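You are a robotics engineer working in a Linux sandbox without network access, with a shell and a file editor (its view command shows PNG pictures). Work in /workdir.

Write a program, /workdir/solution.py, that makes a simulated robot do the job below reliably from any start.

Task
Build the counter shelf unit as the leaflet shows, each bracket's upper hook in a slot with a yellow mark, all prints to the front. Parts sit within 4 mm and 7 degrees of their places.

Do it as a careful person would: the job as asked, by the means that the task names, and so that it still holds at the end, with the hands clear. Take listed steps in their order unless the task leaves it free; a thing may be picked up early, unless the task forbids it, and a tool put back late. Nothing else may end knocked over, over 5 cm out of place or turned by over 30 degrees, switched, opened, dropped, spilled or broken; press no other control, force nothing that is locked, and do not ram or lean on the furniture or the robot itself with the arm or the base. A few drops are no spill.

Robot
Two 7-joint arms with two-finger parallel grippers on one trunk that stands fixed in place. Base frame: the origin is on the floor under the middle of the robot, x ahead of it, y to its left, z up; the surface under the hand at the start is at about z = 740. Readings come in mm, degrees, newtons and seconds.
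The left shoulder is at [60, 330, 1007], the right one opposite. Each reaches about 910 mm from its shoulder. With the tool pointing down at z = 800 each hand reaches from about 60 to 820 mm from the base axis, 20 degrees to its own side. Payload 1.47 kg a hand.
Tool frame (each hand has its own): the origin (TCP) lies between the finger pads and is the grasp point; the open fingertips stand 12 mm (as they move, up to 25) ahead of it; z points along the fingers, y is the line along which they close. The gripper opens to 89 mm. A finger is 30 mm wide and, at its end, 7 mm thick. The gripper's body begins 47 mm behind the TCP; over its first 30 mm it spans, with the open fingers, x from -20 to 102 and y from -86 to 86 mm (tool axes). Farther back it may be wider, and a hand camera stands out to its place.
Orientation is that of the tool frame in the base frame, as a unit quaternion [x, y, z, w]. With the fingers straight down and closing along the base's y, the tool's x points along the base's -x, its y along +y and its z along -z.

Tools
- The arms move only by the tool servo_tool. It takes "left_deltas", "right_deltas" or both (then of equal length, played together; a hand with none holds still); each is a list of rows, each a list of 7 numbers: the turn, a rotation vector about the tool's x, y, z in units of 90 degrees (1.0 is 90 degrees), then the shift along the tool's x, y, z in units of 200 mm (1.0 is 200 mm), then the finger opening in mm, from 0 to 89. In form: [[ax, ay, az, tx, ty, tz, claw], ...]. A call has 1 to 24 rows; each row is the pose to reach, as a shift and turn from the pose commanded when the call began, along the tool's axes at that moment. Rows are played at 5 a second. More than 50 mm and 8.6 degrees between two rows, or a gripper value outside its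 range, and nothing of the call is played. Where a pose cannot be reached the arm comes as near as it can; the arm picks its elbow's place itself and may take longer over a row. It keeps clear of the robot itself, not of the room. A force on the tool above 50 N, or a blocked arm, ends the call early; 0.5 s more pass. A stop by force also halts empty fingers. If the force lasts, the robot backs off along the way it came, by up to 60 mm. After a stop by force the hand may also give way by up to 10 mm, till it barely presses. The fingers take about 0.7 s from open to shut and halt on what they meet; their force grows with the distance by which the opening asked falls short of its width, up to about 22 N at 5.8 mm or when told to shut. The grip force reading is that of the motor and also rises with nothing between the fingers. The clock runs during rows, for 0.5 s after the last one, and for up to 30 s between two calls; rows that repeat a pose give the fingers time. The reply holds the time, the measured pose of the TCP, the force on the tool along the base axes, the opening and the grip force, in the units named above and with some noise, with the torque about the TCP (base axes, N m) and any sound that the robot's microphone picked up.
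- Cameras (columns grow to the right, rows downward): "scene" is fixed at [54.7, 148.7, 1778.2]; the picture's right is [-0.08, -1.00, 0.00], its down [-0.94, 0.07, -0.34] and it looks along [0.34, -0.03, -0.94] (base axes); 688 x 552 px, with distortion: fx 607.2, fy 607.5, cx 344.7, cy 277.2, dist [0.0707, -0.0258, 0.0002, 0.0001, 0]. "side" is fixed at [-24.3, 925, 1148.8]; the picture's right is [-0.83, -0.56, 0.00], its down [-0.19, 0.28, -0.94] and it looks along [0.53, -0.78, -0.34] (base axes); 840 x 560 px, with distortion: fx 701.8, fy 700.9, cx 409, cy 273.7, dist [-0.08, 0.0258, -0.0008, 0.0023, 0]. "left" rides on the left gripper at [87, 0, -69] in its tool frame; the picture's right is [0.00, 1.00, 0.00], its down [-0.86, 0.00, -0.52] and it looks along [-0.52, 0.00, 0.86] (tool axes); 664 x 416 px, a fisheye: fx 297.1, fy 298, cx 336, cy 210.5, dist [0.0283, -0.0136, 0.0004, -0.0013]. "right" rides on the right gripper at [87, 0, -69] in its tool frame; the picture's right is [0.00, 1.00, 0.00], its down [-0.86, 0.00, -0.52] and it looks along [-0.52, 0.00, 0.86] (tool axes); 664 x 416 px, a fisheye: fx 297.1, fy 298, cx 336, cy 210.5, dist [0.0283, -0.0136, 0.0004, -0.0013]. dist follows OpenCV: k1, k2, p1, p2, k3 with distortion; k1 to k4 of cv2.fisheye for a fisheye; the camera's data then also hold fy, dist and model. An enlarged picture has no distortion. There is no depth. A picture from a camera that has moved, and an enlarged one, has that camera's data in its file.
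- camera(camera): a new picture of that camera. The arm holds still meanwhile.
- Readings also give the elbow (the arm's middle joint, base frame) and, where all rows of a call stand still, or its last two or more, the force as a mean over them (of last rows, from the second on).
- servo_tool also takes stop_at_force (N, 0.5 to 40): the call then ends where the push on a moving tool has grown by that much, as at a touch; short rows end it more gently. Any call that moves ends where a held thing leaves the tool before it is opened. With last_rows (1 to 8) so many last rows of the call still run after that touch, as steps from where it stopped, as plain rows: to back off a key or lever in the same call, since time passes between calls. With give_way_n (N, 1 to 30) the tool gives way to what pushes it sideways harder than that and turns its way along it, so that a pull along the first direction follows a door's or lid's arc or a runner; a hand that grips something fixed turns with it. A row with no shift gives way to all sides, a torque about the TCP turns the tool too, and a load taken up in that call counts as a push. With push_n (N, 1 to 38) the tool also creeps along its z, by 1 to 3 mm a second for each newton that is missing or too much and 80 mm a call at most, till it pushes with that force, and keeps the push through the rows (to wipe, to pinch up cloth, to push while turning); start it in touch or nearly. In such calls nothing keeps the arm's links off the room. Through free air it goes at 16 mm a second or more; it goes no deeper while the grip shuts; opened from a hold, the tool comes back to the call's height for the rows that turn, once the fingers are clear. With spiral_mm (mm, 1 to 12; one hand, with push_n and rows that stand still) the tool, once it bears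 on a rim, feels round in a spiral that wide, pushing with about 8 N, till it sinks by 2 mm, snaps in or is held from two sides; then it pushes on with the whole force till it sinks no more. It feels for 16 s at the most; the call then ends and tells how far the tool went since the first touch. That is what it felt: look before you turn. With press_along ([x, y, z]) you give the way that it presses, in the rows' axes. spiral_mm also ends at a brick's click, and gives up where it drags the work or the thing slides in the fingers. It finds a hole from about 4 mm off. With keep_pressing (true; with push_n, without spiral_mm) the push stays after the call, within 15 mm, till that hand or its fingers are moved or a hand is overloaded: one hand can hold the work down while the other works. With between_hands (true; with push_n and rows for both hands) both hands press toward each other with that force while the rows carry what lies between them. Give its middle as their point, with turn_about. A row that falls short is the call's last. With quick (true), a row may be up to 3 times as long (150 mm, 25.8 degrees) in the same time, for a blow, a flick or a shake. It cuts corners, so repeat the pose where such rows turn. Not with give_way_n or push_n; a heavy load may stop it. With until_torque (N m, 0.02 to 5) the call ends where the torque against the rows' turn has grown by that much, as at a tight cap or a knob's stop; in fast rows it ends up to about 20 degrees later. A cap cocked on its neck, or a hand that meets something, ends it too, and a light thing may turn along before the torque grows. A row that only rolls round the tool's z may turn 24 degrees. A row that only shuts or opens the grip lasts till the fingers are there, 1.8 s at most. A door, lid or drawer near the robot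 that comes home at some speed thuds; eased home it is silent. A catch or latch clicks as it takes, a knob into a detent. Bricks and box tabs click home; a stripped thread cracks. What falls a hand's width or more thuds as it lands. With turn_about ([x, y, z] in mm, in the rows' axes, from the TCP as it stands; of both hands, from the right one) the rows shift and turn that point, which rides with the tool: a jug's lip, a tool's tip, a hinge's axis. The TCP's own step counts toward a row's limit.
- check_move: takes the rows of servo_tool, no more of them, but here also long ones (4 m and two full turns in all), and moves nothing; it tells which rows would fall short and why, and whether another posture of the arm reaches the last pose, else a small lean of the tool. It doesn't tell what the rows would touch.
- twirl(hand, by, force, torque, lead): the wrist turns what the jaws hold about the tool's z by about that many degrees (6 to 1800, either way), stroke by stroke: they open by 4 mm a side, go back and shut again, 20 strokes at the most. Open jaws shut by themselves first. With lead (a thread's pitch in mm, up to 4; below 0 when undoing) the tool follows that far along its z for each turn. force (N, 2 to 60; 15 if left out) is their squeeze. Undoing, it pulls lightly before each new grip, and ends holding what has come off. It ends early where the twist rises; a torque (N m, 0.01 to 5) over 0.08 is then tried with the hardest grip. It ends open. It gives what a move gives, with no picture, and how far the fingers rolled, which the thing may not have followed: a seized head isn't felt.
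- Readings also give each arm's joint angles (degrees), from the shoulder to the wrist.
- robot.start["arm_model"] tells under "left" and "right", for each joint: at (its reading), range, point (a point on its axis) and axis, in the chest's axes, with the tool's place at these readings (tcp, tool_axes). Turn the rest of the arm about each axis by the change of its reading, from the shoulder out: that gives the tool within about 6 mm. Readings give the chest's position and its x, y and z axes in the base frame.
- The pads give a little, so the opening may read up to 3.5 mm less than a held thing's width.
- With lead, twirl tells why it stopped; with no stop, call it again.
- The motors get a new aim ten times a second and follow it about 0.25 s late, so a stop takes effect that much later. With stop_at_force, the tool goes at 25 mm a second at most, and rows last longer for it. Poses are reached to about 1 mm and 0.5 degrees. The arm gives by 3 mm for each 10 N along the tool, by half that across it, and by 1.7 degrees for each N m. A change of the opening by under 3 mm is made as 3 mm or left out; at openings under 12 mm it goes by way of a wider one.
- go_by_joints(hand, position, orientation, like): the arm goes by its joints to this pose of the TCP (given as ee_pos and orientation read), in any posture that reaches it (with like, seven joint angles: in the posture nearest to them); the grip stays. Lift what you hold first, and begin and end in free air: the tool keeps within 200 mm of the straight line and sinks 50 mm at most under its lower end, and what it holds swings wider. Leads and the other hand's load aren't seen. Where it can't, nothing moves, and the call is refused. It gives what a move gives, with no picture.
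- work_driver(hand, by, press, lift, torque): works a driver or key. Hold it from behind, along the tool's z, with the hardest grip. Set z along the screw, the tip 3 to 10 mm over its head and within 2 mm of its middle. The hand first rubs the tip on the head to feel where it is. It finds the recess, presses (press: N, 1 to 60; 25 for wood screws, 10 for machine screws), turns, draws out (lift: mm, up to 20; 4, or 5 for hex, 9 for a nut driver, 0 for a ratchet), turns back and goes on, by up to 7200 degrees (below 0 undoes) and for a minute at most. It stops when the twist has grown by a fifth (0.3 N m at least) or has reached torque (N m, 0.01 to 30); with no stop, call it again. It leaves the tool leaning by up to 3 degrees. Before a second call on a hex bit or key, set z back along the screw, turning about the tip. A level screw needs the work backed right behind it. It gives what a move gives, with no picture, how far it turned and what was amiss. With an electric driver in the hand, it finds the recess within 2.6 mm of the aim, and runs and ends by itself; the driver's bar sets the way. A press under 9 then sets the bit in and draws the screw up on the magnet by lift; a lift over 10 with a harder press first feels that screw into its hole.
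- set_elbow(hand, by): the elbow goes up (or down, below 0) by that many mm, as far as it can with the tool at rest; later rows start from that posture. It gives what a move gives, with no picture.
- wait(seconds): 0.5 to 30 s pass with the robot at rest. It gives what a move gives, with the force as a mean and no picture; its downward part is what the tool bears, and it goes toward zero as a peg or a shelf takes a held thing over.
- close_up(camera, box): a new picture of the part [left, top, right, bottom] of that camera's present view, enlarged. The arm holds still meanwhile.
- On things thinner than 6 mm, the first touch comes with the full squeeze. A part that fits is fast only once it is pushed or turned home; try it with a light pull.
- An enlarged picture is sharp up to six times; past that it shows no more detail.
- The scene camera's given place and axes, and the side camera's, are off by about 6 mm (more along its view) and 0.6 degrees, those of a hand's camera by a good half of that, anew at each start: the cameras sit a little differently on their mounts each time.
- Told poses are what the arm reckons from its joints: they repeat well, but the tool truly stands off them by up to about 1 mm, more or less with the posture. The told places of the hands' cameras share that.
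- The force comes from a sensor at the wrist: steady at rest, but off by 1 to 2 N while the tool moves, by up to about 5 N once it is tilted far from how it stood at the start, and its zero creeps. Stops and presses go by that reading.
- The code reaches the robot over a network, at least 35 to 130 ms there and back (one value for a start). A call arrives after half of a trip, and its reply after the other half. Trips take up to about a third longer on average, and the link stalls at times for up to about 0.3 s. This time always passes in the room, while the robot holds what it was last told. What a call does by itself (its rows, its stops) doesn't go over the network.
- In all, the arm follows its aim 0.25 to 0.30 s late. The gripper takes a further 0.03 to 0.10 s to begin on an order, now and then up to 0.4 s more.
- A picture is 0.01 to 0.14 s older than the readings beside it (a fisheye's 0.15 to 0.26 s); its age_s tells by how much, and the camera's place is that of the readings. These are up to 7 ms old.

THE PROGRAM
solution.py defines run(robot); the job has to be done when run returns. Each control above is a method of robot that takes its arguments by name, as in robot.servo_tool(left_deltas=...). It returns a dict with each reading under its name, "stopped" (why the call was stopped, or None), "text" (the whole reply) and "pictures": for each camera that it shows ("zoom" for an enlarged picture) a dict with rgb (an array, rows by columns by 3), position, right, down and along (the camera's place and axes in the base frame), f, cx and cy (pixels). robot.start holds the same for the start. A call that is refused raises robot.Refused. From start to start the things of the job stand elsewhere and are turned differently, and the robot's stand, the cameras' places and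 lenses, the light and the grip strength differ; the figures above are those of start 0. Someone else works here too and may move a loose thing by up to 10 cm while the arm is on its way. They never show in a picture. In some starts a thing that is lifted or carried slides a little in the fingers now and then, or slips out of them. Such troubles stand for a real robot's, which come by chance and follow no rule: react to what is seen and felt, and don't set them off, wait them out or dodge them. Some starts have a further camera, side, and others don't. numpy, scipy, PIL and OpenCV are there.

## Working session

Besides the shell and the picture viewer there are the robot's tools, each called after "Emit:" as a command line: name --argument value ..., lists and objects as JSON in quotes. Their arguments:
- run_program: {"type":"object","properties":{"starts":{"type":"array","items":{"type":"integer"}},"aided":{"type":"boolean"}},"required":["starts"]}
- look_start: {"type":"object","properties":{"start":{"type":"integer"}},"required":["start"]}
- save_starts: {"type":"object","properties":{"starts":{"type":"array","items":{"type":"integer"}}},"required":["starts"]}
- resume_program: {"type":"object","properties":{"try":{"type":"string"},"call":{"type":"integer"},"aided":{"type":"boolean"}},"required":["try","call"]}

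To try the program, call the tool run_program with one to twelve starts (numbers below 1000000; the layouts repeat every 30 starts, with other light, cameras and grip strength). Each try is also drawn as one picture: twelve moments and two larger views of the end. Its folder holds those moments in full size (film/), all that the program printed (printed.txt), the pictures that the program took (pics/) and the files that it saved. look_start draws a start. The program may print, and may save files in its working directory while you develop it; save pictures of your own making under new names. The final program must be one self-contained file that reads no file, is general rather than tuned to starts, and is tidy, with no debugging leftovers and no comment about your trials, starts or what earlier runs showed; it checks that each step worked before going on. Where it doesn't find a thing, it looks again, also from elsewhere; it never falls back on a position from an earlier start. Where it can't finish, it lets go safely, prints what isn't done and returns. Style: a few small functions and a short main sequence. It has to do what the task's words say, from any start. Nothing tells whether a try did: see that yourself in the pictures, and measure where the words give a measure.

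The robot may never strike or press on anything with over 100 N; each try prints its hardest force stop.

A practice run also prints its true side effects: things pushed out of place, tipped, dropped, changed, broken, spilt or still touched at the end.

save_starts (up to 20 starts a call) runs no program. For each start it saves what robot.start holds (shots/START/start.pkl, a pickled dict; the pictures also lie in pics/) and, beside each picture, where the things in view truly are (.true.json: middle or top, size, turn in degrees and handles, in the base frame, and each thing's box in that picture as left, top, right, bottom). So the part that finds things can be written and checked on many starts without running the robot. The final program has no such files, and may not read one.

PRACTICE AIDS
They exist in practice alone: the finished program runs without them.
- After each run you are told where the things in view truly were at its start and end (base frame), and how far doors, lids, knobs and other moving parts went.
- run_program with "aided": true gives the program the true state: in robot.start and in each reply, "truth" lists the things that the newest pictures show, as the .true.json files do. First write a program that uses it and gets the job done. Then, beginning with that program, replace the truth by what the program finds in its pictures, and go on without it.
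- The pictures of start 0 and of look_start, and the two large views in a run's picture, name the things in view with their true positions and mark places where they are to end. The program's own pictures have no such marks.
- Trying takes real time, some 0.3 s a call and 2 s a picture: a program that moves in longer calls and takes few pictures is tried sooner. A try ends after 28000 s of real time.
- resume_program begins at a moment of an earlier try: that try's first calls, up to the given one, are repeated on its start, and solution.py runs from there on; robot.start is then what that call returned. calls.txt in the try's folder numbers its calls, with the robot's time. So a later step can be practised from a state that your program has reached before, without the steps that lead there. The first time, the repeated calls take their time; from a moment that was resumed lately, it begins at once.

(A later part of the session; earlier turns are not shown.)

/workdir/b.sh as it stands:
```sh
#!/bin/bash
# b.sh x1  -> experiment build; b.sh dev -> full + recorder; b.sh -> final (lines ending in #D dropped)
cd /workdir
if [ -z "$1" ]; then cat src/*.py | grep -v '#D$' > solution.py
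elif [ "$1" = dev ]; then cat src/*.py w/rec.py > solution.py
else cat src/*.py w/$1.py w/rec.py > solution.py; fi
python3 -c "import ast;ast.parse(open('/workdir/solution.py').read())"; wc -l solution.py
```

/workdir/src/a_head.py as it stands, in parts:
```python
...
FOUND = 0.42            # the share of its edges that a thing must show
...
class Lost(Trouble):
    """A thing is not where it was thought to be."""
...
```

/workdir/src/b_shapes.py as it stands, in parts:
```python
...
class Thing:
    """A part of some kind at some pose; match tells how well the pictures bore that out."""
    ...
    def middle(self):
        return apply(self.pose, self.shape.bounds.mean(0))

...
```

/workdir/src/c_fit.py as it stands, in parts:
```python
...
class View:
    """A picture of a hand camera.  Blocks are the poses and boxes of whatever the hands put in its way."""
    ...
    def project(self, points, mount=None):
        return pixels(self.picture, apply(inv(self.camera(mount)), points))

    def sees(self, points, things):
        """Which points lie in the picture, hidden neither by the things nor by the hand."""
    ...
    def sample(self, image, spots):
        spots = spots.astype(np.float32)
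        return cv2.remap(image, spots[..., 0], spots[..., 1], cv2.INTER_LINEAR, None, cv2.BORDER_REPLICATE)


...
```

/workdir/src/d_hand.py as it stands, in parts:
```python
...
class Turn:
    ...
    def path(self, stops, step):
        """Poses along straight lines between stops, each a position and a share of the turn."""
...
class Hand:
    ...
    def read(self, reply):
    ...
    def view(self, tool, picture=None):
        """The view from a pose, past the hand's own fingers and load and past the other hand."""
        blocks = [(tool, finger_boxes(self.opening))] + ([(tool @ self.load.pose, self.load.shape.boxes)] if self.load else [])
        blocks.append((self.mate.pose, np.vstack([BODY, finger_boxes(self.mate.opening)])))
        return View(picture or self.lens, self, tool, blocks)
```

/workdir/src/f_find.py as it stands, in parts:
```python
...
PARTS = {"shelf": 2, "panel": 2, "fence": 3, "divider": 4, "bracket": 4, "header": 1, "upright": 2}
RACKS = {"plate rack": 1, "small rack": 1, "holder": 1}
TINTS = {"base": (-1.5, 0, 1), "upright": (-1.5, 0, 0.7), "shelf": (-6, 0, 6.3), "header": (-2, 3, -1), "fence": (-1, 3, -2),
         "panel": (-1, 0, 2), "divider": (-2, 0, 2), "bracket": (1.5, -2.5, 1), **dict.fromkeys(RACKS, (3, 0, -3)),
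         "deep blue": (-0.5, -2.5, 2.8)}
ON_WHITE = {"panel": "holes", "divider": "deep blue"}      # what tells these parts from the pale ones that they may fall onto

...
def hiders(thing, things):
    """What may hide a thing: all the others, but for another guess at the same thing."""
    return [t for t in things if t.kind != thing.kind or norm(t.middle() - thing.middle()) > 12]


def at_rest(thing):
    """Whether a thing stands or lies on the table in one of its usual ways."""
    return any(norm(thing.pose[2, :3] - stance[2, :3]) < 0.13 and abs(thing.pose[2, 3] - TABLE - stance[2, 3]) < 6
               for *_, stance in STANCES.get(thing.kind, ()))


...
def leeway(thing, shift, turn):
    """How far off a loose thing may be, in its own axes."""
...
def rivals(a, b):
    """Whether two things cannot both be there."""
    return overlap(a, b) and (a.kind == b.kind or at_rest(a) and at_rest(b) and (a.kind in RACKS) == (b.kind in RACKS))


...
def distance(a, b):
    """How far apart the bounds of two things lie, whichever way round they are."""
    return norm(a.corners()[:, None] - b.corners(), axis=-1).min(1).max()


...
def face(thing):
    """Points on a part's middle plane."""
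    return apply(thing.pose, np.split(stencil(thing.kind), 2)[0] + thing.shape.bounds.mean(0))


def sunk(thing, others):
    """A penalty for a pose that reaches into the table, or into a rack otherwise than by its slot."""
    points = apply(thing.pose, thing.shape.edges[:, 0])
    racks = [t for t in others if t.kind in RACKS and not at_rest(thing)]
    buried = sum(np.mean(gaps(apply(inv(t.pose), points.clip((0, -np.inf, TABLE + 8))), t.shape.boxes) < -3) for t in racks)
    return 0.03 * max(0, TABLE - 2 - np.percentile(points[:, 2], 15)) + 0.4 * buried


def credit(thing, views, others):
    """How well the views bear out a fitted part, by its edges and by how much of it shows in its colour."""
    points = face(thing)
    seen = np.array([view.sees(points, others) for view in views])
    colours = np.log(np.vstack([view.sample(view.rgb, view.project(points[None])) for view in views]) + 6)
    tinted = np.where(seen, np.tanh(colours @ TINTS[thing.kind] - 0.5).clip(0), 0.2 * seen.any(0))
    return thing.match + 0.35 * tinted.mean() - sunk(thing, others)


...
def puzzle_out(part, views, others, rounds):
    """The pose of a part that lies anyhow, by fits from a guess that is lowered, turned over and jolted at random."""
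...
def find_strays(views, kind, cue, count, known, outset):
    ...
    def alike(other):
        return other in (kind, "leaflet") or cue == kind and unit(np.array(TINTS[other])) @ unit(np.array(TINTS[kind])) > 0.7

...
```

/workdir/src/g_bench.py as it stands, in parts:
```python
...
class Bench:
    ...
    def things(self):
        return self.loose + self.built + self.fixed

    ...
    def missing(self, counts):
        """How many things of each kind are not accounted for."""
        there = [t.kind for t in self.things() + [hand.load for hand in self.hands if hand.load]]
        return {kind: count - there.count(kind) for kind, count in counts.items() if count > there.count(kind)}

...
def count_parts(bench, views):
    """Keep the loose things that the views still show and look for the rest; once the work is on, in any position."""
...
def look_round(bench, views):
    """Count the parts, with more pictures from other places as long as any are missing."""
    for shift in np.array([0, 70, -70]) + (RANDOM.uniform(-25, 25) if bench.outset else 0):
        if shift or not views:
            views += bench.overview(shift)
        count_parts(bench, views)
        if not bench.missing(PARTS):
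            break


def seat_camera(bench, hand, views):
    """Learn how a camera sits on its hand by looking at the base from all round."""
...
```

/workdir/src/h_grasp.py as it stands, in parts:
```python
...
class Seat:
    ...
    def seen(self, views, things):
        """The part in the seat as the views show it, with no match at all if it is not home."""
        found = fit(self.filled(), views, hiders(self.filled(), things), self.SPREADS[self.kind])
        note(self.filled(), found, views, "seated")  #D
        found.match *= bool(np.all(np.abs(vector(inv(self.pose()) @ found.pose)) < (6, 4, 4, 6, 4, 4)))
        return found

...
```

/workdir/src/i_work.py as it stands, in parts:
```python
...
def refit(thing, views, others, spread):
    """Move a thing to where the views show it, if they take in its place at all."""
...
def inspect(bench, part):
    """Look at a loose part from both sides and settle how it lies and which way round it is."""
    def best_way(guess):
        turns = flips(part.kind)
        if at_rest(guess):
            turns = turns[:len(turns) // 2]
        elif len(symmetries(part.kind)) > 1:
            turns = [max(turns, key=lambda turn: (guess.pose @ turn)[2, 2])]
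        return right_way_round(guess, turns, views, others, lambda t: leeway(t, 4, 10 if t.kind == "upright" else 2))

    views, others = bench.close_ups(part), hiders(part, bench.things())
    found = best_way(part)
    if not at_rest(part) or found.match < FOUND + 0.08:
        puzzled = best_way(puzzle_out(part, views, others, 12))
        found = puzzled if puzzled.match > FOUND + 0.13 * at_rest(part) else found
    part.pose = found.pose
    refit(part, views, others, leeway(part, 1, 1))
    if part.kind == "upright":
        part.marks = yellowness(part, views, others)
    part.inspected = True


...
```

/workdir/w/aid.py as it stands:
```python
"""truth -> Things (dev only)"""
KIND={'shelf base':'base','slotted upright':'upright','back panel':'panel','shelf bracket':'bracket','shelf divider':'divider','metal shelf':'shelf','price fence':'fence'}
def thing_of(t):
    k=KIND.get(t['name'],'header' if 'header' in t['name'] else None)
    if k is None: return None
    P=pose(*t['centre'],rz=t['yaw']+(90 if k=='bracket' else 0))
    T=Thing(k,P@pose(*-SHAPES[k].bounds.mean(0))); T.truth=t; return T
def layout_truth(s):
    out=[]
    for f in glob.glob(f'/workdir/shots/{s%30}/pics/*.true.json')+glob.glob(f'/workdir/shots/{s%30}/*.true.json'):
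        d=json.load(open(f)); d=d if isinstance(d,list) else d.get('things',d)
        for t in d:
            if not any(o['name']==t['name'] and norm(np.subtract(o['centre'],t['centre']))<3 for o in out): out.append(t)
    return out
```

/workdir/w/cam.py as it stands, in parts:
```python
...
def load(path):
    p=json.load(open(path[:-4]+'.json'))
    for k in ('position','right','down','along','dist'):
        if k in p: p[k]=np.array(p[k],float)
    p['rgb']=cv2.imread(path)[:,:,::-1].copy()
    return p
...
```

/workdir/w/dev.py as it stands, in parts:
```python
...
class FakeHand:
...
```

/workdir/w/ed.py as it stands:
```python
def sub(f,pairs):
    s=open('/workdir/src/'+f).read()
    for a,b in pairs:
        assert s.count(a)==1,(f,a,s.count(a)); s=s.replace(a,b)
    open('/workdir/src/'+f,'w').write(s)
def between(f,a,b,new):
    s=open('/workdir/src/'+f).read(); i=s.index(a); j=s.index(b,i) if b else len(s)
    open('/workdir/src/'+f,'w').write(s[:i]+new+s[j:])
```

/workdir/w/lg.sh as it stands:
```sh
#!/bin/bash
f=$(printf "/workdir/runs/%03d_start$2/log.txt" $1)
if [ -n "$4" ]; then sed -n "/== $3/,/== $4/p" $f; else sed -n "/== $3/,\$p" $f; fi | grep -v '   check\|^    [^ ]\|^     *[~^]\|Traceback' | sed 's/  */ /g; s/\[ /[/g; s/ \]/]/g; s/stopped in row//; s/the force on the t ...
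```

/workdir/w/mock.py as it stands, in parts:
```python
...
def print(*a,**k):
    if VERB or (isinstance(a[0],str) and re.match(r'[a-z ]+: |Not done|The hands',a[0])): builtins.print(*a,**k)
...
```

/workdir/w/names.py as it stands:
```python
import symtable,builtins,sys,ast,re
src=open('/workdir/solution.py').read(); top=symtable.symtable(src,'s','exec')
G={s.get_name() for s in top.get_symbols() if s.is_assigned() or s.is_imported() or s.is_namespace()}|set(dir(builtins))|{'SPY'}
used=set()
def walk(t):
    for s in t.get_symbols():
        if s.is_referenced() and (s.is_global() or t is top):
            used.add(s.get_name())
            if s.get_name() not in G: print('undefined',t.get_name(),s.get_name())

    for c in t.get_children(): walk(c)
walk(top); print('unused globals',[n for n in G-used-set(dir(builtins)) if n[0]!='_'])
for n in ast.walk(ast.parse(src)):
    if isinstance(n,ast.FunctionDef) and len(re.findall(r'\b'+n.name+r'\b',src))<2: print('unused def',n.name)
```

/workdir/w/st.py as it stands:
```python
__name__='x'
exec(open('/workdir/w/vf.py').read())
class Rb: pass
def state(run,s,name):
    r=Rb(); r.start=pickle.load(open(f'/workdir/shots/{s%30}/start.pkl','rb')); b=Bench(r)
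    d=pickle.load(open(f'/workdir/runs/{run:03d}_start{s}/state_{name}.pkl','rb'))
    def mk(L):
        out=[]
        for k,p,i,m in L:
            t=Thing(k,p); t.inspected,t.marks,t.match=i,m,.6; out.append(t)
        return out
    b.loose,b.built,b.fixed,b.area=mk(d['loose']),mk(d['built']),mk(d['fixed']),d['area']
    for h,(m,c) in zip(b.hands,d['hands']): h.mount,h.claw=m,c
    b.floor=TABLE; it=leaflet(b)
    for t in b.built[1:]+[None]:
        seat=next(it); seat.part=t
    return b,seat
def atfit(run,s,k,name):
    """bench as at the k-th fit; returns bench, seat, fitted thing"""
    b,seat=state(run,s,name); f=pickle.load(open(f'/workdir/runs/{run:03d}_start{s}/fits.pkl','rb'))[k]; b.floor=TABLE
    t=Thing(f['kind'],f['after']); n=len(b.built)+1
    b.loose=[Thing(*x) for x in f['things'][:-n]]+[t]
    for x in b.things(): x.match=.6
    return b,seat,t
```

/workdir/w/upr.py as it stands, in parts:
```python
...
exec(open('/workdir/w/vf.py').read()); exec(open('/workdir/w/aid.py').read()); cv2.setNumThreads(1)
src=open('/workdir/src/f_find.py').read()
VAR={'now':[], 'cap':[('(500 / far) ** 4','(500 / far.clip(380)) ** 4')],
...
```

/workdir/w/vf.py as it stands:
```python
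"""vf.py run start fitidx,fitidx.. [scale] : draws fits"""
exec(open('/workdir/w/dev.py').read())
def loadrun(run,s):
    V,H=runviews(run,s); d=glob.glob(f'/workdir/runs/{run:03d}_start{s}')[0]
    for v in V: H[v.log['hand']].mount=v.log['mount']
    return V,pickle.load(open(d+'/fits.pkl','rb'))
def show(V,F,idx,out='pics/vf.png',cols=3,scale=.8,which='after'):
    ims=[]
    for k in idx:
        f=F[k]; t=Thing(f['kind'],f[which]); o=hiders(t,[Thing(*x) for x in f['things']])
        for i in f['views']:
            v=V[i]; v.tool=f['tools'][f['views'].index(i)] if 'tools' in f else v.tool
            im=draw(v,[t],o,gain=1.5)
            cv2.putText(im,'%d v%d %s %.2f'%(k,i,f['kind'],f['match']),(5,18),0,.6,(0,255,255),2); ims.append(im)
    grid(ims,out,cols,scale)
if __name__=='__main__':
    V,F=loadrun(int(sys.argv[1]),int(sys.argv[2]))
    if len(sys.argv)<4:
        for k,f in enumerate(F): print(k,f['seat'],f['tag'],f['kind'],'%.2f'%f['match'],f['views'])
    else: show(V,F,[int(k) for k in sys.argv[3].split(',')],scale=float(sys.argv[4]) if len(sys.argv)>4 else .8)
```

```bash
cd /workdir; ls runs | awk -F_ '{print $1}' | uniq -c | tail -12; df -h /workdir | tail -1; cat > /tmp/tint.py <<'EOF'
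exec(open('/workdir/w/st.py').read())
import warnings; warnings.simplefilter('ignore')
import os
for d in sorted(glob.glob('/workdir/runs/04[023]_start*')+glob.glob('/workdir/runs/039_start*')):
    run,s=int(d.split('/')[-1][:3]),int(d.split('start')[-1])
    if not os.path.exists(d+'/fits.pkl') or (run,s)==(43,268): continue
    F=pickle.load(open(d+'/fits.pkl','rb')); L=pickle.load(open(d+'/views.pkl','rb'))
    files=[f for f in sorted(glob.glob(d+'/pics/*.png'),key=lambda f:int(f.split('/')[-1].split('_')[0])) if not f.split('/')[-1].startswith('000_')]
    for k,f in enumerate(F):
        t=Thing(f['kind'],f['after']); t.match=f['match']
        if f['tag']=='' and len(f['views'])==3 and not at_rest(t) and f['kind'] not in('upright','shelf','base') and t.match>FOUND:
            views=[]
            for i in f['views']:
                l=L[i]; p=dict(l['pic']); p['rgb']=cv2.imread(files[i])[:,:,::-1].copy(); views.append(View(p,FakeHand(l['mount']),l['tool'],l['blocks']))
            others=hiders(t,[Thing(*x) for x in f['things']])
            points=face(t); seen=np.array([v.sees(points,others) for v in views]); inp=np.array([v.sees(points,[]) for v in views])
            colours=np.log(np.vstack([v.sample(v.rgb,v.project(points[None])) for v in views])+6)
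            tint=np.tanh(colours@TINTS[t.kind]-0.5).clip(0)
            print(run,s,k,t.kind,'m %.2f seen %.2f tint %.2f all %.2f max %.2f cr %.2f'%(t.match,seen.mean(),tint[seen].mean(),(tint*inp).mean(),(tint*inp).mean(1).max(),credit(t,views,others)-t.match),t.middle().round())
EOF
OMP_NUM_THREADS=1 python3 /tmp/tint.py
```

```text
      1 032
     11 033
     11 034
      1 035
      1 036
      1 037
      1 038
     11 039
     11 040
      1 041
     11 042
     11 043
/dev/vda        252G   17G   65G  20% /
39 201 127 divider m 0.69 seen 1.00 tint 0.97 all 0.97 max 0.98 cr 0.34 [395. 185. 755.]
39 201 128 divider m 0.69 seen 0.46 tint 0.98 all 0.98 max 1.00 cr 0.13 [352. 206. 755.]
39 201 129 divider m 0.67 seen 0.48 tint 0.94 all 0.95 max 0.97 cr 0.11 [345. 209. 756.]
39 201 130 divider m 0.66 seen 0.44 tint 0.94 all 0.95 max 0.96 cr 0.03 [326. 210. 755.]
39 201 133 divider m 0.66 seen 1.00 tint 0.96 all 0.96 max 0.98 cr 0.33 [326. 211. 756.]
39 201 151 bracket m 0.68 seen 1.00 tint 0.84 all 0.84 max 0.95 cr 0.29 [267.  49. 774.]
39 201 167 bracket m 0.68 seen 1.00 tint 0.93 all 0.93 max 0.93 cr 0.32 [401. 179. 761.]
39 201 224 divider m 0.70 seen 1.00 tint 0.93 all 0.93 max 1.00 cr 0.33 [273.  66. 766.]
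39 201 238 header m 0.58 seen 0.84 tint 0.58 all 0.48 max 0.68 cr 0.18 [594. 298. 760.]
39 203 62 panel m 0.75 seen 1.00 tint 1.00 all 1.00 max 1.00 cr 0.35 [ 553. -170.  759.]
39 205 91 bracket m 0.70 seen 0.94 tint 0.91 all 0.90 max 0.94 cr 0.30 [360. 134. 772.]
39 205 131 fence m 0.70 seen 1.00 tint 0.97 all 0.97 max 1.00 cr 0.34 [ 364. -151.  759.]
39 205 177 bracket m 0.68 seen 0.00 tint nan all 0.00 max 0.00 cr 0.00 [626. 157. 849.]
39 210 65 panel m 0.74 seen 0.79 tint 1.00 all 1.00 max 1.00 cr 0.28 [260.  55. 787.]
39 210 155 fence m 0.71 seen 0.99 tint 0.94 all 0.94 max 1.00 cr 0.33 [452.   1. 741.]
39 210 159 fence m 0.68 seen 1.00 tint 0.94 all 0.94 max 0.98 cr 0.33 [457.  10. 742.]
39 210 163 fence m 0.59 seen 1.00 tint 0.94 all 0.94 max 0.99 cr 0.33 [458.  11. 742.]
39 210 167 fence m 0.71 seen 1.00 tint 0.98 all 0.98 max 1.00 cr 0.34 [454.  -6. 742.]
39 210 171 fence m 0.71 seen 0.79 tint 0.99 all 0.86 max 0.99 cr 0.29 [451. -28. 743.]
39 210 172 fence m 0.65 seen 0.99 tint 0.95 all 0.94 max 0.98 cr 0.33 [451.   2. 742.]
39 210 177 fence m 0.60 seen 0.96 tint 0.98 all 0.95 max 0.98 cr 0.33 [550. 118. 875.]
39 211 47 panel m 0.76 seen 0.99 tint 1.00 all 1.00 max 1.00 cr 0.35 [437.   3. 761.]
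39 211 141 fence m 0.67 seen 1.00 tint 0.85 all 0.85 max 1.00 cr 0.30 [ 337. -137.  759.]
39 211 190 bracket m 0.63 seen 0.87 tint 0.90 all 0.78 max 0.92 cr 0.28 [399. 244. 747.]
39 211 193 bracket m 0.70 seen 0.88 tint 0.87 all 0.77 max 0.92 cr 0.28 [401. 251. 747.]
39 211 194 bracket m 0.68 seen 0.94 tint 0.88 all 0.84 max 0.90 cr 0.30 [401. 251. 747.]
39 211 195 bracket m 0.68 seen 0.95 tint 0.88 all 0.85 max 0.90 cr 0.30 [401. 251. 747.]
39 211 196 bracket m 0.67 seen 0.96 tint 0.88 all 0.84 max 0.90 cr 0.30 [401. 251. 748.]
39 211 197 bracket m 0.70 seen 0.94 tint 0.89 all 0.85 max 0.90 cr 0.30 [401. 251. 747.]
39 211 198 bracket m 0.68 seen 0.95 tint 0.88 all 0.84 max 0.90 cr 0.30 [401. 251. 747.]
39 211 199 bracket m 0.69 seen 0.94 tint 0.88 all 0.85 max 0.90 cr 0.29 [401. 251. 747.]
39 211 200 bracket m 0.71 seen 0.93 tint 0.88 all 0.83 max 0.87 cr 0.29 [401. 251. 747.]
39 211 201 bracket m 0.71 seen 0.96 tint 0.88 all 0.84 max 0.90 cr 0.30 [401. 251. 747.]
39 211 202 bracket m 0.67 seen 0.90 tint 0.87 all 0.83 max 0.86 cr 0.28 [401. 251. 747.]
39 213 33 fence m 0.50 seen 0.96 tint 0.26 all 0.28 max 0.39 cr 0.09 [ 394. -146.  763.]
39 216 56 panel m 0.68 seen 0.95 tint 1.00 all 1.00 max 1.00 cr 0.34 [583. -12. 779.]
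39 216 60 panel m 0.60 seen 0.88 tint 1.00 all 0.98 max 1.00 cr 0.32 [596. -24. 772.]
39 216 64 panel m 0.67 seen 0.89 tint 1.00 all 1.00 max 1.00 cr 0.32 [596. -15. 761.]
39 216 65 panel m 0.61 seen 0.99 tint 1.00 all 0.99 max 1.00 cr 0.35 [577. -89. 760.]
39 216 66 panel m 0.67 seen 1.00 tint 1.00 all 1.00 max 1.00 cr 0.35 [ 582. -104.  759.]
39 219 26 fence m 0.64 seen 0.80 tint 0.94 all 0.75 max 0.91 cr 0.28 [413.  31. 742.]
39 219 27 fence m 0.60 seen 1.00 tint 0.97 all 0.97 max 1.00 cr 0.34 [395.  13. 742.]
39 219 28 fence m 0.71 seen 0.91 tint 0.89 all 0.82 max 1.00 cr 0.29 [391.   4. 743.]
39 219 32 fence m 0.64 seen 0.87 tint 0.84 all 0.74 max 1.00 cr 0.27 [482.  -9. 763.]
39 219 132 divider m 0.61 seen 0.97 tint 0.89 all 0.86 max 0.94 cr 0.30 [377. 149. 756.]
39 219 133 divider m 0.65 seen 0.44 tint 0.87 all 0.89 max 0.94 cr 0.07 [344. 167. 755.]
39 219 134 divider m 0.64 seen 0.45 tint 0.89 all 0.91 max 0.92 cr 0.08 [344. 165. 755.]
39 219 135 divider m 0.70 seen 0.45 tint 0.94 all 0.92 max 0.99 cr 0.08 [346. 176. 754.]
39 219 138 divider m 0.72 seen 1.00 tint 0.86 all 0.86 max 0.89 cr 0.30 [346. 176. 755.]
39 224 130 divider m 0.43 seen 1.00 tint 0.93 all 0.93 max 0.97 cr 0.33 [653. 602. 759.]
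39 224 136 divider m 0.54 seen 1.00 tint 0.87 all 0.87 max 0.98 cr 0.29 [656. 591. 758.]
39 224 143 divider m 0.53 seen 1.00 tint 0.87 all 0.87 max 0.98 cr 0.30 [660. 591. 758.]
39 224 148 divider m 0.53 seen 1.00 tint 0.87 all 0.87 max 0.96 cr 0.29 [662. 590. 758.]
39 224 153 divider m 0.51 seen 1.00 tint 0.84 all 0.84 max 0.98 cr 0.27 [663. 591. 757.]
39 224 207 fence m 0.71 seen 1.00 tint 0.98 all 0.98 max 0.99 cr 0.34 [ 388. -191.  759.]
39 224 216 fence m 0.77 seen 1.00 tint 0.95 all 0.95 max 0.99 cr 0.33 [ 368. -175.  759.]
39 224 221 fence m 0.64 seen 0.79 tint 0.99 all 0.83 max 1.00 cr 0.29 [459. 135. 750.]
39 224 222 fence m 0.73 seen 0.97 tint 0.94 all 0.91 max 0.99 cr 0.32 [460. 308. 742.]
39 227 36 panel m 0.73 seen 1.00 tint 1.00 all 1.00 max 1.00 cr 0.35 [ 459. -163.  760.]
39 227 53 panel m 0.70 seen 1.00 tint 1.00 all 1.00 max 1.00 cr 0.35 [ 447. -162.  760.]
39 227 75 bracket m 0.67 seen 0.99 tint 0.73 all 0.73 max 0.89 cr 0.26 [446. 224. 769.]
39 227 226 header m 0.60 seen 1.00 tint 0.55 all 0.55 max 0.66 cr 0.19 [633. 427. 761.]
39 230 30 fence m 0.49 seen 1.00 tint 0.70 all 0.70 max 0.94 cr 0.25 [ 335. -141.  784.]
39 230 34 fence m 0.49 seen 1.00 tint 0.71 all 0.71 max 0.89 cr 0.25 [ 325. -139.  785.]
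39 230 73 panel m 0.43 seen 0.94 tint 0.97 all 0.97 max 1.00 cr 0.32 [545. 119. 936.]
40 240 84 bracket m 0.62 seen 0.94 tint 0.76 all 0.73 max 0.88 cr 0.25 [650. 169. 826.]
40 245 223 header m 0.64 seen 0.94 tint 0.73 all 0.69 max 0.92 cr 0.21 [633. 394. 784.]
40 246 81 bracket m 0.61 seen 0.84 tint 0.71 all 0.59 max 0.81 cr 0.22 [531. -50. 760.]
42 251 105 fence m 0.47 seen 0.98 tint 0.81 all 0.79 max 0.90 cr 0.28 [ 350. -146.  778.]
42 253 197 header m 0.53 seen 0.93 tint 0.91 all 0.85 max 0.89 cr 0.30 [570. 465. 760.]
42 256 169 fence m 0.45 seen 1.00 tint 0.42 all 0.42 max 0.69 cr 0.15 [294. -97. 774.]
42 261 191 bracket m 0.70 seen 1.00 tint 0.91 all 0.91 max 0.93 cr 0.32 [400. 226. 741.]
42 261 251 header m 0.56 seen 0.91 tint 0.54 all 0.50 max 0.66 cr 0.18 [594. 299. 760.]
43 263 185 divider m 0.77 seen 0.99 tint 0.99 all 0.97 max 0.99 cr 0.34 [477.  36. 741.]
43 263 209 header m 0.68 seen 1.00 tint 0.68 all 0.68 max 0.93 cr 0.22 [647. 349. 784.]
43 265 205 header m 0.69 seen 0.94 tint 0.71 all 0.67 max 0.92 cr 0.24 [673. 447. 771.]
43 272 50 panel m 0.78 seen 0.99 tint 1.00 all 1.00 max 1.00 cr 0.35 [366. 186. 791.]
43 272 53 panel m 0.69 seen 1.00 tint 1.00 all 1.00 max 1.00 cr 0.35 [371. 166. 790.]
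43 272 187 divider m 0.55 seen 0.24 tint 0.00 all 0.00 max 0.00 cr 0.01 [536.  92. 945.]
43 272 188 divider m 0.77 seen 0.00 tint nan all 0.00 max 0.00 cr 0.00 [539. 306. 941.]
43 272 191 divider m 0.77 seen 0.12 tint 0.00 all 0.00 max 0.00 cr 0.01 [528. 290. 921.]
43 272 192 divider m 0.53 seen 0.13 tint 0.00 all 0.00 max 0.00 cr 0.01 [526.  96. 947.]
43 272 195 divider m 0.92 seen 0.00 tint nan all 0.00 max 0.00 cr 0.00 [517. 272. 925.]
43 272 196 divider m 0.49 seen 1.00 tint 0.20 all 0.20 max 0.32 cr 0.07 [322. 281. 773.]
43 272 208 divider m 0.53 seen 0.07 tint 0.00 all 0.00 max 0.00 cr 0.01 [531. 102. 919.]
43 272 209 divider m 0.53 seen 0.01 tint 0.00 all 0.00 max 0.00 cr 0.00 [521. 108. 915.]
43 272 210 divider m 0.51 seen 0.04 tint 0.00 all 0.00 max 0.00 cr 0.01 [535. 103. 891.]
43 272 211 divider m 0.75 seen 0.06 tint 0.00 all 0.00 max 0.00 cr 0.01 [524. 101. 872.]
43 272 212 divider m 0.83 seen 0.01 tint 0.00 all 0.00 max 0.00 cr 0.00 [529. 104. 861.]
43 272 213 divider m 0.62 seen 0.04 tint 0.00 all 0.00 max 0.00 cr 0.01 [535.  97. 934.]
```

```bash
cd /workdir; for d in runs/04[023]_start*; do s=${d##*start}; echo -n "$s($((s%30))): "; grep -m1 "^\[('[a-z]*', 0\.[0-9]*), " $d/log.txt | grep -o "('\(pla\|sma\|hol\)', [0-9.]*)" | tr '\n' ' '; echo; done
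```

```text
240(0): ('pla', 0.6) ('sma', 0.51) ('hol', 0.59) 
241(1): ('pla', 0.53) ('sma', 0.57) ('hol', 0.56) 
242(2): ('pla', 0.64) ('sma', 0.59) ('hol', 0.54) 
243(3): ('pla', 0.61) ('sma', 0.59) ('hol', 0.67) 
244(4): ('pla', 0.57) ('sma', 0.57) ('hol', 0.61) 
245(5): ('pla', 0.61) ('sma', 0.62) ('hol', 0.52) 
246(6): ('pla', 0.62) ('sma', 0.66) ('hol', 0.62) 
247(7): ('pla', 0.54) ('sma', 0.51) ('hol', 0.56) 
248(8): ('pla', 0.6) ('sma', 0.58) ('hol', 0.53) 
249(9): ('pla', 0.61) ('sma', 0.51) ('hol', 0.6) 
250(10): ('pla', 0.61) ('sma', 0.63) ('hol', 0.59) 
251(11): ('pla', 0.55) ('sma', 0.5) ('hol', 0.6) 
252(12): ('pla', 0.62) ('sma', 0.6) ('hol', 0.48) 
253(13): ('pla', 0.55) ('sma', 0.52) ('hol', 0.36) 
254(14): ('pla', 0.56) ('sma', 0.59) ('hol', 0.57) 
255(15): ('pla', 0.61) ('sma', 0.62) ('hol', 0.52) 
256(16): ('pla', 0.62) ('sma', 0.6) ('hol', 0.57) 
257(17): ('pla', 0.62) ('sma', 0.54) ('hol', 0.6) 
258(18): ('pla', 0.56) ('sma', 0.59) ('hol', 0.51) 
259(19): ('pla', 0.6) ('sma', 0.52) ('hol', 0.55) 
260(20): ('pla', 0.6) ('sma', 0.6) ('hol', 0.54) 
261(21): ('pla', 0.59) ('sma', 0.54) ('hol', 0.44) 
262(22): ('pla', 0.63) ('sma', 0.58) ('hol', 0.55) 
263(23): ('pla', 0.65) ('sma', 0.59) ('hol', 0.43) 
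264(24): ('pla', 0.63) ('sma', 0.64) ('hol', 0.44) 
265(25): ('pla', 0.55) ('sma', 0.62) ('hol', 0.65) 
266(26): ('pla', 0.6) ('sma', 0.52) ('hol', 0.66) 
267(27): ('pla', 0.62) ('sma', 0.6) ('hol', 0.65) 
268(28): ('sma', 0.63) ('hol', 0.56) 
269(29): ('pla', 0.6) ('sma', 0.55) ('hol', 0.59) 
270(0): ('pla', 0.56) ('sma', 0.51) ('hol', 0.57) 
271(1): ('pla', 0.54) ('sma', 0.57) ('hol', 0.54) 
272(2): ('pla', 0.63) ('sma', 0.59) ('hol', 0.64) 
```

```bash
cd /workdir; cat > /tmp/e1.py <<'EOF'
exec(open('/workdir/w/ed.py').read())
sub('f_find.py', [
('''def credit(thing, views, others):
    """How well the views bear out a fitted part, by its edges and by how much of it shows in its colour."""
    points = face(thing)
    seen = np.array([view.sees(points, others) for view in views])
    colours = np.log(np.vstack([view.sample(view.rgb, view.project(points[None])) for view in views]) + 6)
    tinted = np.where(seen, np.tanh(colours @ TINTS[thing.kind] - 0.5).clip(0), 0.2 * seen.any(0))
    return thing.match + 0.35 * tinted.mean() - sunk(thing, others)
''','''def tinted(thing, views):
    """For each view and each point of a part's face, how much of the part's colour shows there."""
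    colours = np.log(np.vstack([view.sample(view.rgb, view.project(face(thing)[None])) for view in views]) + 6)
    return np.tanh(colours @ TINTS[thing.kind] - 0.5).clip(0)


def credit(thing, views, others):
    """How well the views bear out a fitted part, by its edges and by how much of it shows in its colour."""
    seen = np.array([view.sees(face(thing), others) for view in views])
    return thing.match + 0.35 * np.where(seen, tinted(thing, views), 0.2 * seen.any(0)).mean() - sunk(thing, others)
'''),
('''        return other in (kind, "leaflet") or''','''        return other in (kind, "leaflet", "upright") or'''),
])
sub('g_bench.py', [
('''        if not bench.missing(PARTS):
            break


def seat_camera''','''        if not bench.missing(PARTS if bench.outset else {**RACKS, **PARTS}):
            break


def seat_camera'''),
])
sub('i_work.py', [
('''        puzzled = best_way(puzzle_out(part, views, others, 12))
        found = puzzled if puzzled.match > FOUND + 0.13 * at_rest(part) else found
    part.pose = found.pose
    refit(part, views, others, leeway(part, 1, 1))
''','''        former = [t for t in bench.outset[1] if t.kind == part.kind and distance(t, part) < 45 and not any(rivals(t, o) for o in others)]
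        fits = [t for t in map(best_way, (puzzle_out(part, views, others, 12), *former)) if t.match > FOUND + 0.13 * at_rest(part)]
        found = max([found, *fits], key=lambda t: credit(t, views, others) + 0.12 * at_rest(t))
    part.pose = found.pose
    refit(part, views, others, leeway(part, 1, 1))
    if not at_rest(part) and part.kind not in GREY and tinted(part, views).mean(1).max() < 0.42:
        part.match = 0.0
        raise Lost(f"what lies there is no {part.kind}")
'''),
])
sub('f_find.py', [
('''ON_WHITE = {''','''GREY = ("upright", "shelf")
ON_WHITE = {'''),
])
EOF
python3 /tmp/e1.py; python3 w/names.py; grep -n '"upright", "shelf"' src/*.py; cat src/a_head.py | head -74
```

```text
unused globals []
unused def __getattr__
src/f_find.py:9:GREY = ("upright", "shelf")
src/h_grasp.py:277:    if at_rest(part) or part.kind in ("upright", "shelf") or abs(part.pose[2, 1]) < 0.65:
"""Build the counter shelf unit of the leaflet.

Every part is found with the hand cameras by fitting its edges, taken, carried along a
checked path, felt into its place and looked at again.  Lengths are in mm, angles in degrees.
Poses are 4 x 4 matrices; a part's own x runs along it, y to its back and z up.
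"""
import collections
import contextlib
import functools
import itertools
import re

import cv2
import numpy as np
from numpy.linalg import inv, norm
from scipy.optimize import least_squares
from scipy.spatial import KDTree
from scipy.spatial.transform import Rotation

TABLE = 740.0
UP = np.array([0.0, 0.0, 1.0])
FOUND = 0.42            # the share of its edges that a thing must show
RANDOM = np.random.default_rng(0)


class Trouble(Exception):
    """A step did not work."""


class Lost(Trouble):
    """A thing is not where it was thought to be."""


class Refusal(Trouble):
    """The robot would not make a move."""


# ---------------------------------------------------------------- poses

def pose(x=0.0, y=0.0, z=0.0, rx=0.0, ry=0.0, rz=0.0):
    """A shift and a rotation vector as a matrix."""
    matrix = np.eye(4)
    matrix[:3, :3] = cv2.Rodrigues(np.radians([rx, ry, rz]))[0]
    matrix[:3, 3] = x, y, z
    return matrix


def vector(matrix):
    """The six numbers that pose() takes."""
    return np.r_[matrix[:3, 3], Rotation.from_matrix(matrix[:3, :3]).as_rotvec(degrees=True)]


def frame(origin, axes):
    matrix = np.eye(4)
    matrix[:3, :3] = np.transpose(axes)
    matrix[:3, 3] = origin
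    return matrix


def apply(matrix, points):
    return np.asarray(points, float) @ matrix[:3, :3].T + matrix[:3, 3]


def unit(v):
    return v / (norm(v, axis=-1, keepdims=True) + 1e-9)


def heading(v):
    return np.degrees(np.arctan2(v[1], v[0]))


def wrapped(angle):
    return (angle + 180) % 360 - 180
```

```bash
cd /workdir; sed -i 's/^GREY = ("upright", "shelf")/PALE = ("upright", "shelf")                                # parts with too little colour to be told by it/; s/not in GREY/not in PALE/' src/f_find.py src/i_work.py; grep -n PALE src/*.py; cat > /tmp/t268b.py <<'EOF'
exec(open('/workdir/w/st.py').read())
import time
def note(*a): pass
def trial(run,s,name,ks):
    global NMAX
    F=pickle.load(open(f'/workdir/runs/{run:03d}_start{s}/fits.pkl','rb')); NMAX=max(max(F[k]['views']) for k in ks)+1
    V,F=loadrun(run,s); b0,_=state(run,s,'left_upright')
    for k in ks:
        b,seat,t=atfit(run,s,k,name)
        for v in V: v.hand.mount=b.hands[v.hand.name=='right'].mount
        b.outset=V[:10],b0.things(); b.close_ups=lambda th:[V[i] for i in F[k]['views']]
        was=t.middle().round(); t0=time.process_time()
        try: inspect(b,t); r='ok'
        except Trouble as e: r=str(e)
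        print('>>',run,s,k,t.kind,was,'->',t.middle().round(),at_rest(t),r,'%.0fs'%(time.process_time()-t0))
trial(43,268,'upper_fence',[181,184,187])
trial(43,272,'upper_left_divider',[187,188,196])
trial(42,251,'lower_fence',[105]); trial(42,256,'upper_fence',[169]); trial(43,263,'header',[209])
EOF
OMP_NUM_THREADS=1 python3 /tmp/t268b.py 2>&1 | grep -v inspect
```

```text
src/f_find.py:9:PALE = ("upright", "shelf")                                # parts with too little colour to be told by it
src/i_work.py:40:    if not at_rest(part) and part.kind not in PALE and tinted(part, views).mean(1).max() < 0.42:
>> 43 268 181 fence [ 549. -152.  782.] -> [ 565. -147.  761.] True ok 12s
>> 43 268 184 fence [ 577. -151.  781.] -> [ 565. -147.  761.] True ok 12s
>> 43 268 187 fence [ 577. -146.  781.] -> [ 565. -147.  761.] True ok 10s
>> 43 272 187 divider [536.  92. 945.] -> [536.  92. 937.] False what lies there is no divider 8s
>> 43 272 188 divider [539. 306. 941.] -> [539. 306. 941.] False what lies there is no divider 6s
>> 43 272 196 divider [322. 281. 773.] -> [323. 266. 764.] True ok 8s
>> 42 251 105 fence [ 350. -146.  778.] -> [ 353. -146.  761.] True ok 10s
>> 42 256 169 fence [294. -97. 774.] -> [280. -97. 761.] True ok 11s
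>> 43 263 209 header [647. 349. 784.] -> [647. 349. 784.] False ok 17s
```

```bash
cd /workdir; cat > /tmp/t268c.py <<'EOF'
exec(open('/workdir/w/st.py').read())
import time
def note(*a): pass
NMAX=18
V,F=loadrun(43,268); b,seat=state(43,268,'left_upright')
for v in V: v.hand.mount=b.hands[v.hand.name=='right'].mount
b.loose=[]; b.outset=None
count_parts(b,V); print(b.missing(RACKS))
count_parts(b,V); print(b.missing(RACKS))
EOF
OMP_NUM_THREADS=1 python3 /tmp/t268c.py 2>&1 | cut -c1-900
```

```text
[('pla', 0.65, 615, -146, 749), ('sma', 0.63, 518, 135, 751), ('hol', 0.56, 766, 397, 748), ('she', 0.54, 508, 407, 756), ('pan', 0.68, 618, -147, 794), ('pan', 0.66, 673, -146, 794), ('fen', 0.62, 481, -147, 761), ('fen', 0.62, 523, -147, 761), ('fen', 0.55, 565, -150, 761), ('div', 0.59, 517, 120, 764), ('div', 0.59, 516, 183, 764), ('div', 0.58, 520, 59, 764), ('div', 0.54, 511, 245, 764), ('bra', 0.54, 510, 27, 765), ('bra', 0.54, 502, 212, 764), ('bra', 0.53, 506, 151, 764), ('bra', 0.5, 508, 89, 764), ('hea', 0.56, 825, 382, 777), ('upr', 0.6, 853, -179, 856), ('upr', 0.57, 827, 130, 856), ('bas', 0.6, 710, 114, 761), ('lea', 0.6, 966, 146, 872)] {'shelf': 1}
{}
[('pla', 0.65, 615, -146, 749), ('sma', 0.63, 518, 135, 751), ('hol', 0.56, 766, 397, 748), ('she', 0.54, 508, 407, 756), ('pan', 0.68, 618, -147, 794), ('pan', 0.66, 673, -146, 794), ('fen', 0.62, 481, -147, 761), ('fen', 0.62, 523, -147, 761), ('fen', 0.55, 565, -150, 761), ('div', 0.59, 517, 120, 764), ('div', 0.59, 516, 183, 764), ('div', 0.58, 520, 59, 764), ('div', 0.54, 511, 245, 764), ('bra', 0.54, 510, 27, 765), ('bra', 0.54, 502, 212, 764), ('bra', 0.53, 506, 151, 764), ('bra', 0.5, 508, 89, 764), ('hea', 0.56, 825, 382, 777), ('upr', 0.6, 853, -179, 856), ('upr', 0.57, 827, 130, 856), ('bas', 0.6, 710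, 114, 761), ('lea', 0.6, 966, 146, 872)] {'shelf': 1}
{}
```

```bash
cd /workdir; w/lg.sh 42 251 "lower fence" "lower left divider" | cut -c1-200 | grep -v "felt\|  at \|stop" | head -40; echo; w/lg.sh 42 256 "upper fence" "upper left divider" | cut -c1-200 | grep -v "felt\|  at \|stop" | head -40
```

```text
== lower fence call 755 t 1149.1 cpu 156
 plan left 30.0 [0. 0. 42.49 180. 0. 0.] 16 0.0
 inspect fence [(0.74, -0.3), (0.74, 0.16)]
 fit fence 0.75 [0.03 -0.1 0.03 -0.18 -0.01 -0.] v [118, 119]
 plan left 30.0 [0. 0. 42.49 180. 0. 0.] 16 0.0
 fit fence 0.78 [0.89 0.53 0.74 -0.21 -0. 0.14] v [120, 121]
 fit fence 0.89 [0.01 -0.16 0.01 0.39 0.01 0.03] v [122]
 gripped 2.9 [-0.2 0.7 0.9] [-0.51 -0. 0.08 -0. 0.01 -0.]
lower fence: the fence slipped from the fingers
 stray fence fence 0.67 0.53 [355. -141. 760.] [335. -143. 773.]
 stray fence fence 0.48 0.56 [354. -125. 761.] [337. -136. 766.]
 stray fence fence 0.48 0.51 [355. -149. 768.] [335. -150. 773.]
 stray fence fence 0.46 0.57 [356. -161. 760.] [365. -156. 763.]
 stray fence fence 0.46 0.45 [356. -137. 767.] [353. -146. 776.]
 stray fence fence 0.43 0.51 [355. -130. 757.] [335. -135. 774.]
 stray fence fence 0.40 0.52 [354. -145. 771.] [364. -142. 764.]
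 stray fence fence 0.39 0.45 [351. -115. 763.] [335. -110. 768.]
[('pla', 0.55, 406, -144, 749), ('sma', 0.5, 318, 111, 752), ('hol', 0.6, 565, 397, 749), ('she', 0.53, 321, 406, 757), ('fen', 0.54, 271, -147, 760), ('div', 0.49, 320, 96, 764), ('div', 0.51, 322, 2
 inspect fence [(0.47, -0.3), (0.47, 0.0), (0.46, 0.0), (0.47, -0.11)]
 inspect fence [(0.46, -0.13), (0.46, 0.0), (0.46, 0.0), (0.46, -0.3)]
 fit fence 0.47 [0. -0. -0. -0. -0. 0.] v [133, 134, 135]
 slide -4.6 None
 slide -4.6 None
 slide -4.6 None
 plan left 2.5 [-4.43 -0. 44.7 0. 170. 0.] 16 0.0
 fit fence 0.44 [1.58 6.42 -4.38 1.41 -0.14 0.06] v [136, 137]
 fit fence 0.20 [0.03 -0.46 0.03 2.45 0.01 0.05] v [138]
lower fence: the fence is not where it was
 gone fence 0.2955793087275316 3.8027725566553894
 stray fence fence 0.69 0.48 [355. -142. 761.] [366. -144. 773.]
 stray fence fence 0.54 0.47 [357. -146. 769.] [366. -144. 773.]
 stray fence fence 0.51 0.49 [355. -143. 768.] [350. -147. 775.]
 stray fence fence 0.47 0.56 [355. -158. 755.] [366. -156. 771.]
 stray fence fence 0.46 0.53 [355. -156. 762.] [335. -149. 774.]
 stray fence fence 0.45 0.59 [356. -126. 763.] [363. -134. 765.]
 stray fence fence 0.43 0.52 [353. -144. 755.] [335. -136. 779.]
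 stray fence fence 0.43 0.40 [354. -117. 763.] [365. -123. 771.]
[('pla', 0.55, 406, -144, 749), ('sma', 0.5, 318, 111, 752), ('hol', 0.6, 565, 397, 749), ('she', 0.53, 321, 406, 757), ('fen', 0.54, 271, -147, 760), ('div', 0.49, 320, 96, 764), ('div', 0.51, 322, 2
 inspect fence [(0.4, -0.13), (0.35, 0.0), (0.34, 0.0), (0.33, -0.3)]
 inspect fence [(0.67, -0.3), (0.67, 0.04)]

== upper fence call 1157 t 1672.4 cpu 182
 plan left 30.1 [-0. -0. 42.49 0. 180. 0.] 16 0.0
 inspect fence [(0.71, -0.3), (0.71, 0.22)]
 fit fence 0.72 [-0.02 -0.03 -0.02 -0.05 -0.01 0.01] v [186, 187]
 plan left 30.2 [0. 0. 42.49 180. 0. 0.] 16 0.0
 fit fence 0.76 [0.58 -0.23 -0.04 -0.12 0.1 0.19] v [188, 189]
 fit fence 0.91 [-0.01 0.09 0. -0.15 0. -0.] v [190]
 gripped 2.9 [-0.4 -0.4 0.5] [-0.27 0. -0.06 0. -0.02 -0.]
upper fence: the fence slipped from the fingers
 stray fence fence 0.73 0.59 [278. -94. 764.] [290. -96. 767.]
 stray fence fence 0.56 0.40 [281. -118. 758.] [290. -118. 768.]
 stray fence fence 0.54 0.48 [281. -78. 763.] [291. -86. 769.]
 stray fence fence 0.53 0.74 [278. -103. 768.] [277. -108. 750.]
 stray fence fence 0.51 0.45 [278. -104. 769.] [291. -96. 769.]
 stray fence fence 0.49 0.59 [283. -103. 775.] [271. -106. 762.]
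 stray fence fence 0.47 0.36 [276. -114. 751.] [266. -117. 759.]
 stray fence fence 0.47 0.52 [280. -98. 768.] [265. -100. 768.]
[('pla', 0.62, 415, -97, 749), ('sma', 0.6, 320, 170, 752), ('hol', 0.57, 563, 452, 748), ('div', 0.61, 316, 279, 764), ('div', 0.53, 326, 94, 764), ('hea', 0.58, 564, 525, 776), ('fen', 0.59, 290, -9
 inspect fence [(0.46, 0.0), (0.42, -0.3), (0.44, -0.3), (0.43, 0.0)]
 inspect fence [(0.46, 0.0), (0.46, -0.3), (0.46, -0.3), (0.46, 0.0)]
 fit fence 0.45 [0.01 -0. 0. -0. 0. -0.] v [201, 202, 203]
 slide -6.8 None
 slide -6.8 None
 slide -6.8 None
 plan right 4.7 [37.5 22.52 15. -0. -127.28 127.28] 42 0.0
 fit fence 0.39 [-0.38 -1.64 -0.6 -5.11 0.04 0.1] v [204, 205]
upper fence: the fence is not where it was
 gone fence 0.43515083820490785 2.5405562399289634
 stray fence fence 0.68 0.48 [281. -96. 757.] [292. -95. 773.]
 stray fence fence 0.57 0.39 [280. -123. 753.] [290. -116. 769.]
 stray fence fence 0.56 0.44 [280. -69. 762.] [293. -79. 773.]
 stray fence fence 0.53 0.44 [278. -96. 770.] [268. -85. 772.]
 stray fence fence 0.52 0.61 [282. -98. 772.] [270. -93. 762.]
 stray fence fence 0.51 0.46 [282. -107. 769.] [292. -102. 773.]
 stray fence fence 0.51 0.44 [276. -118. 752.] [264. -113. 769.]
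 stray fence fence 0.51 0.52 [277. -115. 766.] [270. -118. 762.]
[('pla', 0.62, 415, -97, 749), ('sma', 0.6, 320, 170, 752), ('hol', 0.57, 563, 452, 748), ('div', 0.61, 316, 279, 764), ('div', 0.53, 326, 94, 764), ('hea', 0.58, 564, 525, 776), ('fen', 0.58, 278, -9
 plan right 30.6 [4.43 0. 44.7 179.32 0. -15.69] 16 0.0
 inspect fence [(0.71, -0.3), (0.71, 0.15)]
 fit fence 0.72 [0.03 -0.06 -0.01 -0.11 -0.02 -0.] v [216, 217]
```

```bash
cd /workdir
OMP_NUM_THREADS=1 timeout 550 python3 w/mock.py 7 2>&1 | tail -5; ./b.sh dev; cp -r src old/src_044; wc solution.py
```

```text
7 5  uR uR uL uL fL fL pL pL pL pL bR bR bR bR sL sL sL fL fL dR dR dL dL bR bR bL bL sL fL fL dL dL dL dL hL hL calls 1044 rows 4472 strain 0.99 175s
2137 solution.py
  2137  14077 111154 solution.py
```

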